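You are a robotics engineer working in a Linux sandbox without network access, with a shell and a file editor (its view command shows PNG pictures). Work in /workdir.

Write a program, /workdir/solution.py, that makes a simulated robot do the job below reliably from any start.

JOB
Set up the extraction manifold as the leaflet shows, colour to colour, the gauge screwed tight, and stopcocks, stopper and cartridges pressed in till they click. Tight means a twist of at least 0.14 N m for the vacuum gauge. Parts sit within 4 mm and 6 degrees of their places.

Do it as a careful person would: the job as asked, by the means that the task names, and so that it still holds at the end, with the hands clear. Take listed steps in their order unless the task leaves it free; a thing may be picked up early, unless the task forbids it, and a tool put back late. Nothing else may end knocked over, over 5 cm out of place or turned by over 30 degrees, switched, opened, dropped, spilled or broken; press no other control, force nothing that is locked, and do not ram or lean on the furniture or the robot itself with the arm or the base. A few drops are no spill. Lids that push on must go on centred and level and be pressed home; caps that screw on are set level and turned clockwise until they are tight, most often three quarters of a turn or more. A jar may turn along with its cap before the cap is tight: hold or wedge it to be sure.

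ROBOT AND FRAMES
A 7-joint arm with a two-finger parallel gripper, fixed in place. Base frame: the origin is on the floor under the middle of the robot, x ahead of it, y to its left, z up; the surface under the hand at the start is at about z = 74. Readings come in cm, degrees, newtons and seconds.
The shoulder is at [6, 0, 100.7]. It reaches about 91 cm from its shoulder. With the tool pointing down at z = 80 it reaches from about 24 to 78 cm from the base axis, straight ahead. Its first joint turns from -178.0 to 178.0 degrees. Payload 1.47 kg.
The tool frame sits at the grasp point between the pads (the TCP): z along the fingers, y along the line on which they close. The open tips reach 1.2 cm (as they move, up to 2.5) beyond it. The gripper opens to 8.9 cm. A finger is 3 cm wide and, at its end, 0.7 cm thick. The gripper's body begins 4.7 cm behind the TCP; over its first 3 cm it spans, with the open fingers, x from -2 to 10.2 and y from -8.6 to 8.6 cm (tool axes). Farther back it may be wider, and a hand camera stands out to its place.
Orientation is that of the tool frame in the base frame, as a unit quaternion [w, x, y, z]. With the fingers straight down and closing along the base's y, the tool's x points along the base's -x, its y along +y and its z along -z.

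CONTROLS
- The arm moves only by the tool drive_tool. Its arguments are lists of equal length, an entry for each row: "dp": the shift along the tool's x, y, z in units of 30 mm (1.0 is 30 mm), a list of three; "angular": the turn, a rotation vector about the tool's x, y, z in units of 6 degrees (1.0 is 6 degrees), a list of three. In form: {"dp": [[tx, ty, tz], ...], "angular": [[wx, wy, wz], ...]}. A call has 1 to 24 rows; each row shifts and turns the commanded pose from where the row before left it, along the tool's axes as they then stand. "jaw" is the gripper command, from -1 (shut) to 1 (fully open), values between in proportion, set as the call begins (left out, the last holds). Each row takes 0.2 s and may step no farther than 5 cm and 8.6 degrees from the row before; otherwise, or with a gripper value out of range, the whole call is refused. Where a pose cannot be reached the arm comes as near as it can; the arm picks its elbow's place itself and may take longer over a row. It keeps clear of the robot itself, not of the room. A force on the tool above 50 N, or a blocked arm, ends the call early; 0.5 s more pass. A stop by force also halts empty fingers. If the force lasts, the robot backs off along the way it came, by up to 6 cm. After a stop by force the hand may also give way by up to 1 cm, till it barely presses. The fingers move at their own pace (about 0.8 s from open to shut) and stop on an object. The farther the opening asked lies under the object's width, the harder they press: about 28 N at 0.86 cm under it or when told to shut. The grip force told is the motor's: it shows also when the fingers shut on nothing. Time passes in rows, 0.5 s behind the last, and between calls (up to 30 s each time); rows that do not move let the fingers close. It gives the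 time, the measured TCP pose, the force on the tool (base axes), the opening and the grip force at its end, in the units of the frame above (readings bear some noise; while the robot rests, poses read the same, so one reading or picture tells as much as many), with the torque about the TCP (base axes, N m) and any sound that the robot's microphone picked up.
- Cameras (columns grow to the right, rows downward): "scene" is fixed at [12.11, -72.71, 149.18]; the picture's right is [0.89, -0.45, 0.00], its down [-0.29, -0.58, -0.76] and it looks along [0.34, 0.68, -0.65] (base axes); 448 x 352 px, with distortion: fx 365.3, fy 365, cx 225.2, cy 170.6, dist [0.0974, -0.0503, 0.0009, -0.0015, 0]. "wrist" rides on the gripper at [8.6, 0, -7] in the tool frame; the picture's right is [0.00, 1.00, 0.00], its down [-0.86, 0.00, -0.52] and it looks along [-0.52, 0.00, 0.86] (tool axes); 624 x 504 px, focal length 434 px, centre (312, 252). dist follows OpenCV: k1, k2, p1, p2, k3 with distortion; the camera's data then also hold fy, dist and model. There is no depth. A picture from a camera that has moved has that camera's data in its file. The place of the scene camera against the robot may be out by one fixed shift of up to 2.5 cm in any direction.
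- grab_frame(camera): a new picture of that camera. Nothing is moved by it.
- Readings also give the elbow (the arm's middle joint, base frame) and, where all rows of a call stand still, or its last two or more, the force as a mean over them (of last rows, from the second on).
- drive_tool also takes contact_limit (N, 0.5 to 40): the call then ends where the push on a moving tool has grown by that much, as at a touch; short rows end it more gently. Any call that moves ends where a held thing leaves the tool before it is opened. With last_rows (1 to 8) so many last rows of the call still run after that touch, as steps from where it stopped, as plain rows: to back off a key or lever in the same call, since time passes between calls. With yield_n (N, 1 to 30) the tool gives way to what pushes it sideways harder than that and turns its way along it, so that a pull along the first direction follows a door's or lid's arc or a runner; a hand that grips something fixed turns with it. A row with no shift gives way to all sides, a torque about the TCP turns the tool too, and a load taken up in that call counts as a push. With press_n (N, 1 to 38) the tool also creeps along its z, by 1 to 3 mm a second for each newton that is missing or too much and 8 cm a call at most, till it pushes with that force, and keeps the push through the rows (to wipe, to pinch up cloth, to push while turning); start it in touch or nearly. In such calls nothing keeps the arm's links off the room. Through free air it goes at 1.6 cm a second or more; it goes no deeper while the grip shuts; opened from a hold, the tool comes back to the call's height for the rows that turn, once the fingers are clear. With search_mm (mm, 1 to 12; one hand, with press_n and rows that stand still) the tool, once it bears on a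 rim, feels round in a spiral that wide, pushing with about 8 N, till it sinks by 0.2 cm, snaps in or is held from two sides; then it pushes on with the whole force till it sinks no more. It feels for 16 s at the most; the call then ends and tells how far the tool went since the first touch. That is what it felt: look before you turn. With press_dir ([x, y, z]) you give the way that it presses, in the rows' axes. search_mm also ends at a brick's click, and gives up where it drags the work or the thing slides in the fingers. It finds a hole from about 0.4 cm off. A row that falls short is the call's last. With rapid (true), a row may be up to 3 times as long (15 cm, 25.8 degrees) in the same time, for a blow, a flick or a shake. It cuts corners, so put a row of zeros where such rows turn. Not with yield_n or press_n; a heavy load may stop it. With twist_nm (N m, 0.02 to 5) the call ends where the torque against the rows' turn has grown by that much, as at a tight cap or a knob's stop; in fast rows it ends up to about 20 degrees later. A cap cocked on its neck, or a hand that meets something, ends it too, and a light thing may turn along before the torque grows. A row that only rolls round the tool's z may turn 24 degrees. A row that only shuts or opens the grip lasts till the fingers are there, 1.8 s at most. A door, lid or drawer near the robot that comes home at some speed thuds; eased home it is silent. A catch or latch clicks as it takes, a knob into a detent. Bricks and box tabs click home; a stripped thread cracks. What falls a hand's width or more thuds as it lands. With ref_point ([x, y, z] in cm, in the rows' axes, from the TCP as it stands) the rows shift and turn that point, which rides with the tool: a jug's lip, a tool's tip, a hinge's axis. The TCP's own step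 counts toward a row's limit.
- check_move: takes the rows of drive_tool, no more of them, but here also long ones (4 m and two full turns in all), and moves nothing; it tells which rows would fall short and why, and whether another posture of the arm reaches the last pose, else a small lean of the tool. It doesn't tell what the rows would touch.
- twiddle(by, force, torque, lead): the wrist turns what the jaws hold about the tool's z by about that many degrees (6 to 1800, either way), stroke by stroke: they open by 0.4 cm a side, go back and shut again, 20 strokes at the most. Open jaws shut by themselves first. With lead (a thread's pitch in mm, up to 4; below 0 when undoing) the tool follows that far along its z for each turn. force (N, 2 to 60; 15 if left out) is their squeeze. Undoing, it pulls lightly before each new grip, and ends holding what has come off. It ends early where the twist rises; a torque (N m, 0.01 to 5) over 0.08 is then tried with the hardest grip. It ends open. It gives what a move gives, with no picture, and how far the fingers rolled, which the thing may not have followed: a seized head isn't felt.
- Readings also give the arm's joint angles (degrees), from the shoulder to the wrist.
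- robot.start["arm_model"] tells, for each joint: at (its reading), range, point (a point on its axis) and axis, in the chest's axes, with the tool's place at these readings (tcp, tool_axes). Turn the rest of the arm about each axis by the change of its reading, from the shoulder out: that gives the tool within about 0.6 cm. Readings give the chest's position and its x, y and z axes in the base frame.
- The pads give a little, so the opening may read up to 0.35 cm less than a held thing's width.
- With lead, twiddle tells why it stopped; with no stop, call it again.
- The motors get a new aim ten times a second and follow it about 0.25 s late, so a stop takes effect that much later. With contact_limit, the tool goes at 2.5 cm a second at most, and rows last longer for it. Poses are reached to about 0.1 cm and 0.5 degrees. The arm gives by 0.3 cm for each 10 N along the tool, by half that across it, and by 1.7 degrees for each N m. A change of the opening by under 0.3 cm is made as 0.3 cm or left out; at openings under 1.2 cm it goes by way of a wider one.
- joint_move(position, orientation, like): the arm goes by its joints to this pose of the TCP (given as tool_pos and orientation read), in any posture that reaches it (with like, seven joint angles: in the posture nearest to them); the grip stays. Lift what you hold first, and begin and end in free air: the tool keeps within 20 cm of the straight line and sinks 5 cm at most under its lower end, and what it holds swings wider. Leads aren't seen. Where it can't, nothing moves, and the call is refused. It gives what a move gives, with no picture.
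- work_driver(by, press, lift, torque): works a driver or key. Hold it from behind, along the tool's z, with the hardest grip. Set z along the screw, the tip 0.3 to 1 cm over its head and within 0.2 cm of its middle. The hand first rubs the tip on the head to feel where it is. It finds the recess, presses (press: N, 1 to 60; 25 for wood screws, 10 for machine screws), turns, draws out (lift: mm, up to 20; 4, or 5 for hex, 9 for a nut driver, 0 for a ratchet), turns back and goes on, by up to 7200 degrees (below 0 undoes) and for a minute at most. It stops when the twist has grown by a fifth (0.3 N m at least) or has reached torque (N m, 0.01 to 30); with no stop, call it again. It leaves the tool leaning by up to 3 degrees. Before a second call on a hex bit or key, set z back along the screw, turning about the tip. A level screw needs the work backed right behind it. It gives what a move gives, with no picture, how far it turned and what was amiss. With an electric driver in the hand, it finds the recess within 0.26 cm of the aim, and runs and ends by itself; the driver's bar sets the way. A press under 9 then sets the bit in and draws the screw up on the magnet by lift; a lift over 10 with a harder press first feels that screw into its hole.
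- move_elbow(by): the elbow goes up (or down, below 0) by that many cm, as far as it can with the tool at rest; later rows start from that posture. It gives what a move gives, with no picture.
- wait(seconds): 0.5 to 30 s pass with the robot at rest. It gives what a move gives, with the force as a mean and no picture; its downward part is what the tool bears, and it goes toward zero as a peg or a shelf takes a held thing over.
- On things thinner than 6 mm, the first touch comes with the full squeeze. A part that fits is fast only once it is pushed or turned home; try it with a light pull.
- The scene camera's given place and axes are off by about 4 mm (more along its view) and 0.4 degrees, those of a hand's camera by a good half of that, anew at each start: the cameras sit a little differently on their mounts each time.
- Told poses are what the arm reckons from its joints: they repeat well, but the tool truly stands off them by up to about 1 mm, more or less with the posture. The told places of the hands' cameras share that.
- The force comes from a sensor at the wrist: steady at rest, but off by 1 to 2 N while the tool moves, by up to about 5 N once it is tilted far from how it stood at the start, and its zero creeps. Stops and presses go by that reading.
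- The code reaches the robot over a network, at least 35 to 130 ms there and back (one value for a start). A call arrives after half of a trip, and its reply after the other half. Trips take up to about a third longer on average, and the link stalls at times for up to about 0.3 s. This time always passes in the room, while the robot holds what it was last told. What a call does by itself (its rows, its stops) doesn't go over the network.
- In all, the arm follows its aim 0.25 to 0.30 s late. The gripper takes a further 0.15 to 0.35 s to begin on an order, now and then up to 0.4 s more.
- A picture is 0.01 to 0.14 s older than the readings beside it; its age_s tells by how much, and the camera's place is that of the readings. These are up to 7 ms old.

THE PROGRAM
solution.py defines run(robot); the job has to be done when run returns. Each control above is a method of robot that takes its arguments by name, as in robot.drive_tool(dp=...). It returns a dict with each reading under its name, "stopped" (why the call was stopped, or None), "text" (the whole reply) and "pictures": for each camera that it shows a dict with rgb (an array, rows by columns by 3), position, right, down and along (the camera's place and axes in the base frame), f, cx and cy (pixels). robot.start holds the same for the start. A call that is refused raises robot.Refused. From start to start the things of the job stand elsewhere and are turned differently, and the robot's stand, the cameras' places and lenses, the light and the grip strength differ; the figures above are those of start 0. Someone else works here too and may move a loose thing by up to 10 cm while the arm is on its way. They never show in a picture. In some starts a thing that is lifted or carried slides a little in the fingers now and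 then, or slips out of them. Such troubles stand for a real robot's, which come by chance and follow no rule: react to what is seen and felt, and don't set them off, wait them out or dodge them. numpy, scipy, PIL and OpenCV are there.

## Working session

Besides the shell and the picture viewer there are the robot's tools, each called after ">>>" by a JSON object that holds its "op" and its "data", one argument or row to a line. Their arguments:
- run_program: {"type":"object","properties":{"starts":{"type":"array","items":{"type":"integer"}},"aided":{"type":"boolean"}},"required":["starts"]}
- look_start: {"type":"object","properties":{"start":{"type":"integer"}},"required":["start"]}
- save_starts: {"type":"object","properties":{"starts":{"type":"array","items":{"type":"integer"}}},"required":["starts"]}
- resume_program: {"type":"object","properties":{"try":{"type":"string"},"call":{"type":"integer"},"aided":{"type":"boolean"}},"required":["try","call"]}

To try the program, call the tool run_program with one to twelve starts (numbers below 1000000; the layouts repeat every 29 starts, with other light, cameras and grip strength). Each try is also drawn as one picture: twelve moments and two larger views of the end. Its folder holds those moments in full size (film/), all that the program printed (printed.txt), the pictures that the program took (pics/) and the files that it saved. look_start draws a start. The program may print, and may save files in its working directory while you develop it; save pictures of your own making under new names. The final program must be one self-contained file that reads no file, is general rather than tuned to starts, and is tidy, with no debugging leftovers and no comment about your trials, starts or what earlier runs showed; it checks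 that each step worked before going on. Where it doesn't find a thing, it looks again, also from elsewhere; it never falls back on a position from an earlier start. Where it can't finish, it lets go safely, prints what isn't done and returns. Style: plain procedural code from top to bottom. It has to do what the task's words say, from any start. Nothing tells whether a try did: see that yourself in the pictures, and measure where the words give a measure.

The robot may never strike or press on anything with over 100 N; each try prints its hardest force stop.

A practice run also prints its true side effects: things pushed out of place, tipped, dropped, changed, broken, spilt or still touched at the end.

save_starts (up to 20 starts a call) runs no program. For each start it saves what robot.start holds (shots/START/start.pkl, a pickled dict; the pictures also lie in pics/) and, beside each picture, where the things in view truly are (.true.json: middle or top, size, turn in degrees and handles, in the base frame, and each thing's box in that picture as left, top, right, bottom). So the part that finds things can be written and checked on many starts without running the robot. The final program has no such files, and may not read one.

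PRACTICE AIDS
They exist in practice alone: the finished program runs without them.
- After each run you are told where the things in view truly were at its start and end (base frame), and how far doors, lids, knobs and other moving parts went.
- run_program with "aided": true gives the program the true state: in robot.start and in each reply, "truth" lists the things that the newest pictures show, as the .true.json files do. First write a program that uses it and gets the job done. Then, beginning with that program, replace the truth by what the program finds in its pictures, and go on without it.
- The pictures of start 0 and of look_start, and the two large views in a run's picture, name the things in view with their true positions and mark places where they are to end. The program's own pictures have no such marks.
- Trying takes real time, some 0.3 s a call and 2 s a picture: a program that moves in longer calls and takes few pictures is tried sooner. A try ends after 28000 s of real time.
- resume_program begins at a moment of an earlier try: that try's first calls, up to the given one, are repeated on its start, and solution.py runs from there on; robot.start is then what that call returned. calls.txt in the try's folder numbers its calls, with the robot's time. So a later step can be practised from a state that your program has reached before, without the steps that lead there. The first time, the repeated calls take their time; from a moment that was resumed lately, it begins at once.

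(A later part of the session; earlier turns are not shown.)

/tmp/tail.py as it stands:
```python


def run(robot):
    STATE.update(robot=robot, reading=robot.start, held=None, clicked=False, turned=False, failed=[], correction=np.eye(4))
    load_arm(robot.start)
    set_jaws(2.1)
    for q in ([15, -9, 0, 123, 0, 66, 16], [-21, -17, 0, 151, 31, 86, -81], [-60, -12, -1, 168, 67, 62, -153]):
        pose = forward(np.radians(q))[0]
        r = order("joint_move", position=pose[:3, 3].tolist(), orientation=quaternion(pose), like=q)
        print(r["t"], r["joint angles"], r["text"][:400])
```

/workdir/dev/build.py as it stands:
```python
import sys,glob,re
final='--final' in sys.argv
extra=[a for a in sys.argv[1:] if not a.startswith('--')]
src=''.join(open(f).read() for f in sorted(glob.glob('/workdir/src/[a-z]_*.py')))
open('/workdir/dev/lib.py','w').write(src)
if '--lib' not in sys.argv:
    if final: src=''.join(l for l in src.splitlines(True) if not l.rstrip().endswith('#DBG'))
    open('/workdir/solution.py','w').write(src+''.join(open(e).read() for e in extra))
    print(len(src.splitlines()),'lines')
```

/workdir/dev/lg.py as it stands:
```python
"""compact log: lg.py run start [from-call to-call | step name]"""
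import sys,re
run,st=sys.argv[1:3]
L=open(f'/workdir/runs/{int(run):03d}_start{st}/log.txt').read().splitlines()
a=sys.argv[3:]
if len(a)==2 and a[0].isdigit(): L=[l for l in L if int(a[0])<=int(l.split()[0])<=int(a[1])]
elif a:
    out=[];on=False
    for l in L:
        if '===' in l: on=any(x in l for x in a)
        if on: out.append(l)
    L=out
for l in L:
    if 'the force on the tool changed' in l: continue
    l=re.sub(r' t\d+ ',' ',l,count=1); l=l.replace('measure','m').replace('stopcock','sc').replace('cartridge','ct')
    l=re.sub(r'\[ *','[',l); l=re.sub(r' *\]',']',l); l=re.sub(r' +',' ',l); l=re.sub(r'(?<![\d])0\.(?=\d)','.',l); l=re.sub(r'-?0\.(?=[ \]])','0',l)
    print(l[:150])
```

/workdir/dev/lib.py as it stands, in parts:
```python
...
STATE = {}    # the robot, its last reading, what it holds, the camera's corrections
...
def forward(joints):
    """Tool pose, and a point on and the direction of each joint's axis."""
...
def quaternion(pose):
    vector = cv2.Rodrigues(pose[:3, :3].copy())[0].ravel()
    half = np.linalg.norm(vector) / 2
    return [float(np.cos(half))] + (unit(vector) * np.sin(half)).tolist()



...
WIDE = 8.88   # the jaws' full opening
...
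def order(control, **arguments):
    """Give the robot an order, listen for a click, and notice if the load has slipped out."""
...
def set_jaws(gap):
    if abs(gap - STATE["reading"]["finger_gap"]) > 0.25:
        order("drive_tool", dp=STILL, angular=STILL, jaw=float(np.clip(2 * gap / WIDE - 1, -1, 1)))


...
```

```bash
cd /workdir; ls runs/022_start1/film; python - <<'E'
import cv2,glob,numpy as np
fs=sorted(glob.glob('runs/022_start1/film/*scene*'))or sorted(glob.glob('runs/022_start1/film/*'))
ims=[cv2.resize(cv2.imread(f)[0:260,130:380],None,fx=1.4,fy=1.4,interpolation=cv2.INTER_CUBIC) for f in fs[-6:]]
cv2.imwrite('v/a.png',np.vstack([np.hstack(ims[:3]),np.hstack(ims[3:6])]))
E
```

```text
00_0s.png
01_0s.png
02_0s.png
03_6s.png
04_6s.png
05_6s.png
06_6s.png
07_6s.png
08_6s.png
09_11s.png
10_11s.png
11_11s.png
```

View /workdir/v/a.png

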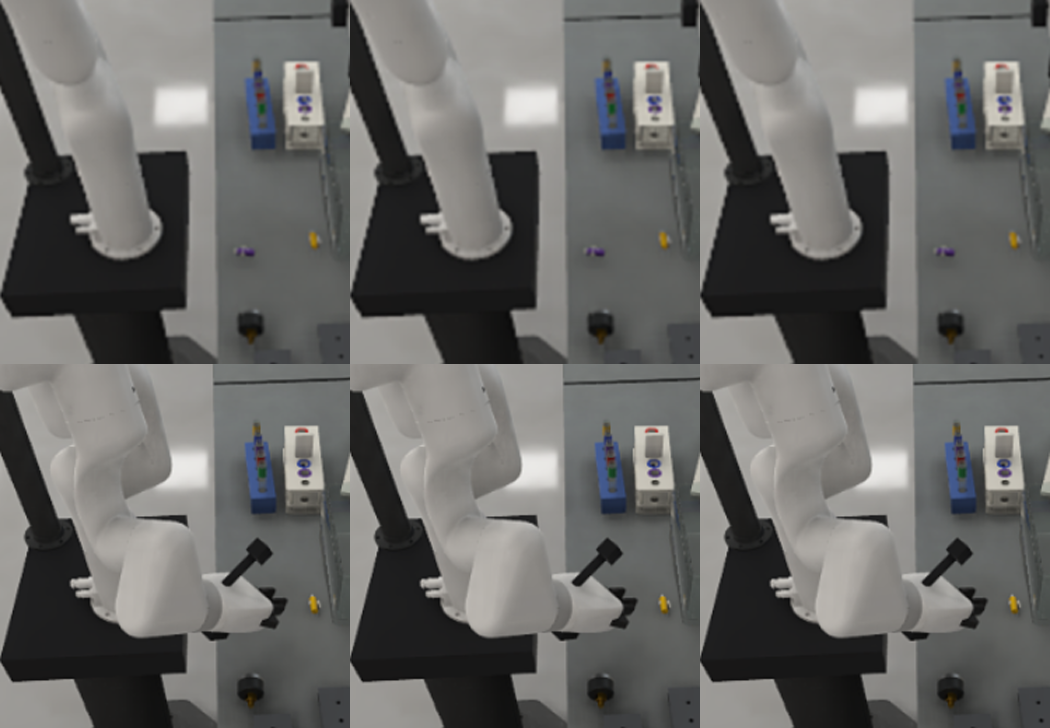

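```bash
cd /workdir; cat > /tmp/body.py <<'E'
def body():
    robot = STATE["robot"]
    def show(tag):
        r = robot.grab_frame(camera="scene")
        print(tag, STATE["reading"]["t"], STATE["reading"]["joint angles"], [(t["name"][-4:], t["centre"], t["yaw"]) for t in r["truth"] if t["name"] in ("manifold lid", "vacuum tank")])
    show("start")
    for q in ([-21, -17, 0, 151, 31, 86, -81], [-60, -12, -1, 168, 67, 62, -153]):
        pose = forward(np.radians(q))[0]
        order("joint_move", position=pose[:3, 3].tolist(), orientation=quaternion(pose), like=q)
        show("jm")
    set_jaws(WIDE)
    show("jaws")
E
python dev/resume.py 21 1 545 /tmp/body.py
```

```text
1811 lines
/workdir/runs/021_start1/v0545.pkl
```

>>> {"op": "resume_program", "data": {
  "try": "021_start1",
  "call": 545,
  "aided": true
}}

```text
start 1: the program ran to its end; ended at 963 s after 8 calls; force stops 0; side effects: none; picture: runs/023_start1/film.png
truly, at the start (base frame, cm): collection rack middle [40.6, 31.4, 79.6], turned -93.0 degrees; manifold lid middle [55.9, 32.6, 77.3], turned -107.0 degrees; red collection tube middle [31.7, 27.2, 79.5], turned -88.0 degrees; yellow collection tube middle [31.4, 37.4, 79.5], turned -88.0 degrees; green collection tube middle [31.8, 23.8, 79.5], turned -88.0 degrees; blue collection tube middle [31.5, 34.0, 79.5], turned -88.0 degrees; purple collection tube middle [31.6, 30.6, 79.5], turned -88.0 degrees; red stopcock middle [59.2, 4.2, 74.7], turned -143.0 degrees; red extraction cartridge middle [62.4, -24.3, 74.9], turned 90.0 degrees; yellow stopcock middle [39.6, -3.9, 74.5], turned 2.0 degrees; yellow extraction cartridge middle [71.9, -30.3, 74.9], turned -123.0 degrees; green stopcock middle [33.1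, -45.7, 74.5], turned 45.0 degrees; green extraction cartridge middle [23.0, -37.9, 74.8], turned -73.0 degrees; blue stopcock middle [55.5, -8.0, 74.5], turned 15.0 degrees; blue extraction cartridge middle [60.5, -15.9, 74.9], turned -34.0 degrees; purple stopcock middle [26.9, -6.0, 74.5], turned 79.0 degrees
truly, at the end (base frame, cm): collection rack middle [36.4, 5.6, 79.3], turned -82.0 degrees; manifold lid middle [46.9, 2.5, 87.3], turned -90.0 degrees; red collection tube middle [30.1, 1.7, 74.8], turned 7.0 degrees; green collection tube middle [46.9, 5.0, 79.8], turned -44.0 degrees; blue collection tube middle [47.0, -0.4, 79.8], turned 90.0 degrees; purple collection tube middle [46.8, -3.3, 79.8], turned 120.0 degrees; red stopcock middle [39.6, -38.3, 76.1], turned -58.0 degrees; red extraction cartridge middle [62.4, -24.3, 74.9], turned 90.0 degrees; yellow stopcock middle [40.0, -5.5, 74.5], turned 0.0 degrees; yellow extraction cartridge middle [71.9, -30.3, 74.9], turned -123.0 degrees; green stopcock middle [33.1, -45.7, 74.5], turned 45.0 degrees; green extraction cartridge middle [23.0, -37.9, 74.8], turned -73.0 degrees; blue stopcock middle [55.5, -8.0, 74.5], turned 15.0 degrees; blue extraction cartridge middle [60.5, -15.9, 74.9], turned -34.0 degrees; purple stopcock middle [26.9, -6.0, 74.5], turned 79.0 degrees; purple extraction cartridge middle [50.0, -21.7, 74.9], turned -172.0 degrees
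start 956.3 [15.2, -8.1, -0.1, 126.1, -0.2, 62.4, 15.3] [(' lid', [46.9, 2.5, 87.3], -90.0)]
jm 959.1 [-20.5, -17.0, -0.6, 151.1, 31.0, 85.9, -81.2] [(' lid', [46.9, 2.5, 87.3], -90.0)]
jm 961.4 [-56.8, -12.0, -4.4, 168.0, 66.5, 61.4, -152.5] [(' lid', [46.9, 2.5, 87.3], -90.0)]
jaws 963.2 [-56.7, -12.1, -4.4, 168.1, 66.5, 61.3, -152.4] [(' lid', [46.9, 2.5, 87.3], -90.0)]
```

```bash
cd /workdir; for s in 5 10 12; do echo "-- $s"; python dev/lg.py 021 $s lid | cut -c1-130; done; for s in 2 6 8 9; do echo "-- $s"; python dev/lg.py 021 $s | grep -B5 -A2 'not where' | cut -c1-130; done
```

```text
-- 5
314 === lid
319 m tank .82 d[-.01 -.05 -.05] r[.1 0 .4] at [52.01 22.46 73.95]
319 m tank .82 d[.02 -.03 -.05] r[.1 0 -.1] at [52.01 22.46 73.95]
319 m stopper .86 d[-.01 .04 -.01] r[.1 0 -.1] at [64.68 -1.52 74.59]
322 m lid .92 d[-.07 .03 -.02] r[.1 -.2 .1] at [74.97 52.34 73.98]
322 m lid .92 d[-.07 .15 -.02] r[.1 -.2 .1] at [74.97 52.34 73.98]
326 m lid .03 d[.27 0 0] r[0 0 .8] at [75.24 52.35 74.]
330 m lid .85 d[-.02 .06 .01] r[0 -.2 .4] at [78.57 47.78 74.01]
330 m lid .06 d[.26 .07 .01] r[0 0 1.] at [75.23 52.41 74.01]
331 TROUBLE lid: the lid was not where it had been
335 m tank .83 d[-.05 -.07 -.05] r[.1 0 .2] at [52.02 22.46 73.95]
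335 m tank .83 d[0 0 -.05] r[.1 0 .1] at [52.01 22.46 73.95]
335 m stopper .90 d[0 -.02 -.01] r[-.1 0 .4] at [64.69 -1.49 74.59]
338 m lid .87 d[-.1 .08 -.01] r[0 -.2 .2] at [78.57 47.79 73.99]
338 m lid .87 d[0 .01 -.01] r[0 -.2 0] at [78.57 47.79 73.99]
342 m lid .86 d[-.01 -.02 .03] r[-.1 0 0] at [78.56 47.77 74.03]
347 gap 1.27 for 1.3
355 m tank .80 d[-.02 -.09 -.05] r[.1 0 .3] at [52. 22.46 73.95]
355 m tank .80 d[-.01 0 -.05] r[.1 0 0] at [52. 22.46 73.95]
355 m stopper .88 d[.02 .01 -.01] r[.1 0 -.3] at [64.67 -1.5 74.59]
358 m lid .99 d[0 .04 0] r[0 -.1 .3] at [68.7 41.56 74.]
358 m lid .99 d[.15 .39 0] r[-.1 -.1 2.5] at [68.7 41.56 74.]
358 plan lid -> tank cost 5.0 ease 1 berth .15 hold 4.8 w1.2 pitch -24 head 90 seat [0 0 10] 0
362 m lid .60 d[-.01 .03 .05] r[.2 0 0] at [68.69 41.59 74.05]
367 gap 1.2 for 1.2
373 m gauge .00 d[0 0 0] r[0 0 0] at [51.99 5.26 85.55]
373 TROUBLE lid: the tank was not where it had been
373 refused a move was refused: it found no way there; nothing moved
382 m lid .59 d[.03 -.1 .02] r[-.1 -.1 .2] at [54.03 43.9 74.02]
386 m tank .55 d[-.22 -.08 -.06] r[0 .1 1.2] at [51.81 22.44 73.94]
386 m tank .55 d[-.2 -.01 -.06] r[0 .1 .8] at [51.8 22.44 73.94]
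389 m lid .97 d[.02 -.03 -.03] r[0 -.1 .3] at [54.04 43.91 73.97]
389 m lid .97 d[.01 .01 -.03] r[0 -.1 -.1] at [54.04 43.91 73.97]
389 plan lid -> tank cost 2.8 ease 1 berth .15 hold 2.6 w1.2 pitch 0 head 90 seat [0 0 10] 0
393 m lid .67 d[.01 0 .01] r[-.1 -.1 0] at [54.05 43.91 74.01]
396 gap 1.2 for 1.2
401 m gauge .89 d[-.04 0 .05] r[0 0 0] at [52.01 5.26 85.58]
405 m lid .56 d[-.25 0 .04] r[.2 -3.5 .2] at [51.58 22.4 88.23]
409 hop (0, 0) h2.48 off [.12 -.02]
410 press 7 F[-1.9, 3.6, 1.9] at [51.96 22.56 85.63]
411 press 7 F[-.7, 1.6, 3.6] at [51.96 22.63 85.43]
412 press 7 F[-1.0, 1.5, 4.1] at [51.96 22.62 85.43]
415 m lid .54 d[.04 .15 0] r[-1.6 .4 -.1] at [51.88 22.51 86.96]
419 hop (1, 0) h2.62 off [.08 .07]
420 press 7 F[-2.2, .9, 4.3] at [52.2 22.51 86.47]
423 m lid .55 d[0 -.03 -.01] r[.4 0 -.1] at [52.17 22.46 86.91]
425 hop (-1, 0) h2.02 off [.13 0]
426 press 7 F[1.2, -.4, 3.5] at [51.77 22.35 84.2]
427 press 7 F[1.2, -.4, 3.8] at [51.77 22.35 84.2]
431 m lid .71 d[.07 -.02 .06] r[0 .1 -.8] at [51.89 22.42 84.01]
431 seated lid [.02 .07 .06] [-.1 -.1 -.8]
-- 10
311 === lid
316 m tank .80 d[-.01 .18 -.02] r[.1 0 .3] at [51.96 12.41 73.98]
316 m tank .80 d[0 -.02 -.02] r[.1 0 -.1] at [51.96 12.41 73.98]
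319 m lid 1.00 d[.04 0 -.02] r[0 -.1 .4] at [65.84 48.77 73.98]
319 m lid 1.00 d[.1 -.52 -.02] r[0 -.1 .1] at [65.84 48.78 73.98]
319 plan lid -> tank cost 5.9 ease 1 berth .15 hold 5.8 w1.2 pitch -24 head 90 seat [0 0 10] 0
323 m lid .59 d[0 .02 .05] r[0 -.1 0] at [65.85 48.79 74.05]
328 gap .0 for 1.2
329 TROUBLE lid: the fingers did not get a true hold on the lid
334 m tank .79 d[-.02 .16 -.03] r[.1 .1 .3] at [51.95 12.41 73.97]
334 m tank .79 d[-.01 0 -.03] r[.1 .1 0] at [51.95 12.41 73.97]
337 m lid .05 d[.09 -.11 0] r[0 0 .4] at [65.94 48.69 74.]
337 searching lid None
343 m lid .96 d[.03 -.01 -.02] r[-.1 0 .2] at [64.84 41.05 73.98]
343 m lid .96 d[.06 .06 -.02] r[-.1 0 .1] at [64.84 41.05 73.98]
343 plan lid -> tank cost 4.1 ease 1 berth .15 hold 4.0 w1.2 pitch -12 head 90 seat [0 0 10] 0
347 m lid .63 d[.01 .01 .03] r[-.1 -.1 0] at [64.85 41.06 74.03]
350 gap 1.2 for 1.2
353 refused a move was refused: it found no way there; nothing moved
359 m gauge .00 d[0 0 0] r[0 0 0] at [51.86 -4.82 85.55]
359 TROUBLE lid: the tank was not where it had been
359 refused a move was refused: it found no way there; nothing moved
369 m lid .64 d[.05 -.07 .03] r[-.1 0 -.1] at [60.04 34.93 74.03]
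373 m tank .73 d[-.01 .18 -.02] r[.1 0 -.2] at [51.96 12.42 73.98]
373 m tank .73 d[.01 .01 -.02] r[.1 0 .1] at [51.96 12.42 73.98]
376 m lid .99 d[.03 .01 -.05] r[-.1 -.1 -.2] at [60.02 34.92 73.95]
376 m lid .99 d[-.02 -.01 -.05] r[-.1 -.1 0] at [60.02 34.92 73.95]
376 plan lid -> tank cost 2.2 ease 1 berth .15 hold 2.1 w1.2 pitch 0 head 90 seat [0 0 10] 0
380 m lid .65 d[.02 .03 .03] r[-.1 0 0] at [60.05 34.94 74.03]
385 gap 1.2 for 1.2
391 m gauge .79 d[.01 -.02 .04] r[0 0 0] at [51.9 -4.82 85.6]
395 m lid .53 d[-.26 0 .08] r[0 -3.2 -.1] at [51.75 12.39 88.22]
399 hop (0, 0) h2.49 off [.03 .01]
400 press 7 F[.1, -2.5, 1.8] at [51.96 12.44 85.8]
401 press 7 F[-.2, -1.8, 3.0] at [51.96 12.31 85.55]
402 press 7 F[-.4, -1.6, 3.5] at [51.93 12.25 85.4]
403 press 7 F[-1.1, .4, 5.1] at [51.92 12.25 85.4]
406 m lid .57 d[.3 -.13 -.1] r[1.3 3.4 .1] at [52.1 12.34 87.1]
408 hop (1, 0) h2.77 off [.03 0]
409 press 7 F[.0, -1.8, 1.7] at [52.18 12.58 86.2]
410 press 7 F[.6, -2.6, 3.1] at [52.18 12.49 85.8]
411 press 7 F[.8, -.5, 2.4] at [52.19 12.41 85.57]
412 press 7 F[.6, -1.9, 4.1] at [52.16 12.39 85.54]
415 m lid .57 d[.09 -.02 .01] r[.2 .8 0] at [52.17 12.32 87.05]
419 hop (-1, 0) h2.48 off [.08 .02]
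420 press 7 F[2.1, -.8, 1.5] at [51.87 12.45 84.07]
424 m lid .65 d[-.1 -.06 .05] r[-.1 .1 0] at [51.87 12.35 84.03]
424 seated lid [.06 -.1 .05] [-.1 -.1 0]
-- 12
307 === lid
312 m tank .75 d[-.03 0 -.08] r[.1 .1 0] at [34.96 45.57 73.92]
312 m tank .75 d[.05 -.01 -.08] r[.1 .1 0] at [34.96 45.57 73.92]
315 m lid .99 d[.04 0 -.06] r[.1 -.1 .2] at [21.52 77.83 73.94]
315 m lid .99 d[.14 .39 -.06] r[.1 -.1 .4] at [21.52 77.83 73.94]
315 plan lid -> tank cost 6.6 ease 1 berth .15 hold 5.3 w4.4 pitch 24 head 0 seat [0 0 10] 0
320 m lid .87 d[.02 -.01 -.03] r[.2 -.1 0] at [21.54 77.82 73.97]
324 gap 4.41 for 4.4
330 m gauge .00 d[0 0 0] r[0 0 0] at [47.1 33.36 85.52]
330 TROUBLE lid: the tank was not where it had been
338 m lid .88 d[.01 .04 -.04] r[.2 0 .6] at [15.02 65.05 73.96]
343 m tank .67 d[.01 -.03 -.15] r[.2 0 -.3] at [34.99 45.55 73.85]
343 m tank .67 d[.03 -.03 -.15] r[.2 0 0] at [34.99 45.55 73.85]
346 m lid .99 d[.04 .03 -.04] r[.1 -.1 .3] at [15. 65.05 73.96]
346 m lid .99 d[-.02 0 -.04] r[.1 -.1 0] at [15. 65.05 73.96]
346 plan lid -> tank cost 2.9 ease 1 berth .15 hold 2.8 w1.2 pitch 0 head 90 seat [0 0 10] 0
350 m lid .69 d[.01 0 -.02] r[-.1 -.2 .1] at [15.01 65.05 73.98]
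355 gap 1.2 for 1.2
361 m gauge .82 d[-.06 .05 .05] r[0 0 0] at [47.05 33.37 85.5]
365 m lid .58 d[-.21 .05 .05] r[-.5 -2.4 -.3] at [34.91 45.32 88.05]
367 hop (0, 0) h2.42 off [-.04 .02]
368 press 7 F[-.2, 1.2, 1.2] at [34.92 45.48 84.08]
369 press 7 F[.0, .8, 3.9] at [34.91 45.48 84.06]
373 m lid .72 d[-.07 -.08 .13] r[-.1 .2 .1] at [34.92 45.44 83.97]
373 seated lid [0 -.11 .13] [-.3 -.1 .1]
-- 2
673 hop (0, 0) h.02 off [-.03 .08]
677 m blue sc .59 d[.09 .16 .04] r[0 0 -24.3] at [51.36 21.09 78.68]
677 seated blue sc [-.13 .13 .05] [0 -.1 -24.3]
677 plan blue sc -> lid cost 1.5 ease 1 berth .15 hold .5 w1.2 pitch 0 head 180 seat [2.5 0 8.] -90
681 m blue sc .78 d[-.14 -.06 0] r[0 -.1 27.9] at [51.22 21.03 78.65]
681 TROUBLE blue sc: the blue sc was not where it had been
685 m blue sc .73 d[-.01 -.02 .03] r[0 0 2.4] at [51.22 21.02 78.68]
685 plan blue sc -> lid cost 1.7 ease 1 berth .15 hold .7 w1.2 pitch 0 head 180 seat [2.5 0 8.] -90
--
920 m green ct .50 d[-.36 -1.05 .02] r[4.1 0 8.2] at [68.67 24.02 75.07]
920 plan green ct -> None cost 14.4 ease 1 berth .15 hold .7 w1.6 pitch 0 head 180 seat [12.2 46.5 75.1] -42
924 m green ct .00 d[.05 0 0] r[0 0 .1] at [68.87 23.69 75.05]
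928 m green ct .85 d[.46 .12 0] r[8.9 0 -5.7] at [72.07 28.53 75.05]
928 m green ct .00 d[.4 .02 -.02] r[.1 0 .6] at [68.68 23.98 75.03]
929 TROUBLE green ct: the green ct was not where it had been
933 m green ct 1.00 d[.25 -.34 .01] r[5.8 0 3.9] at [72.14 28.53 75.06]
933 m green ct .99 d[.06 -.04 0] r[0 0 0] at [72.15 28.54 75.05]
-- 6
484 hop (0, 0) h.02 off [-.07 .07]
488 m red sc .60 d[-.05 .09 .03] r[0 0 -20.5] at [45.87 25.12 78.64]
488 seated red sc [-.1 -.02 .02] [.1 -.1 -20.5]
488 plan red sc -> lid cost 1.0 ease 1 berth .15 hold .7 w1.2 pitch 0 head 165 seat [-8.5 0 8.] -90
492 m red sc .79 d[0 0 .01] r[0 -.1 25.1] at [45.87 25.12 78.62]
492 TROUBLE red sc: the red sc was not where it had been
497 m red sc .68 d[-.02 .01 .02] r[0 0 .8] at [45.85 25.12 78.63]
497 plan red sc -> lid cost 1.4 ease 1 berth .15 hold 1.3 w1.2 pitch 0 head -165 seat [-8.5 0 8.] -90
--
655 hop (0, 0) h.04 off [-.05 .07]
659 m green sc .56 d[-.1 .05 .01] r[0 0 -23.3] at [45.82 25.08 78.58]
659 seated green sc [-.07 -.08 0] [.1 -.1 -23.3]
659 plan green sc -> lid cost 3.4 ease 1 berth .15 hold .7 w1.2 pitch 0 head 165 seat [-2.5 0 8.] -90
663 m green sc .81 d[.03 -.01 .02] r[0 -.1 25.1] at [45.85 25.06 78.59]
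663 TROUBLE green sc: the green sc was not where it had been
668 m green sc .67 d[0 .04 .02] r[0 .1 1.1] at [45.85 25.1 78.59]
668 plan green sc -> lid cost 3.9 ease 1 berth .15 hold 1.9 w1.2 pitch 0 head 105 seat [-2.5 0 8.] -90
-- 8
761 hop (0, 0) h.05 off [-.02 .07]
765 m purple sc .61 d[-.05 .05 .02] r[0 0 -22.7] at [50.46 28.69 78.56]
765 seated purple sc [-.07 -.04 .02] [0 -.1 -22.7]
765 plan purple sc -> lid cost 3.4 ease 1 berth .15 hold .7 w1.2 pitch 0 head 165 seat [5.5 0 8.] -90
769 m purple sc .80 d[.06 0 .02] r[0 -.1 25.] at [50.52 28.69 78.55]
769 TROUBLE purple sc: the purple sc was not where it had been
773 m purple sc .66 d[.05 .08 .03] r[0 .1 1.] at [50.57 28.78 78.56]
773 plan purple sc -> lid cost 3.8 ease 1 berth .15 hold 2.4 w1.2 pitch 0 head 90 seat [5.5 0 8.] -90
-- 9
95 m rack .02 d[-.13 .19 0] r[0 0 -.6] at [46.94 37.83 74.]
100 m rack .01 d[-.15 .16 0] r[0 0 -1.4] at [46.91 37.8 74.]
100 searching rack None
106 m rack 1.00 d[.04 -.04 -.07] r[0 0 -1.1] at [49.39 32.78 73.93]
106 m rack 1.00 d[-.02 -.06 -.07] r[0 0 -1.6] at [49.39 32.78 73.93]
107 TROUBLE rack: the rack was not where it had been
111 m tank .86 d[.03 -.02 -.01] r[.1 0 0] at [52. 7.5 73.99]
114 m rack 1.00 d[.07 0 -.06] r[0 0 -.7] at [49.39 32.81 73.94]
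```

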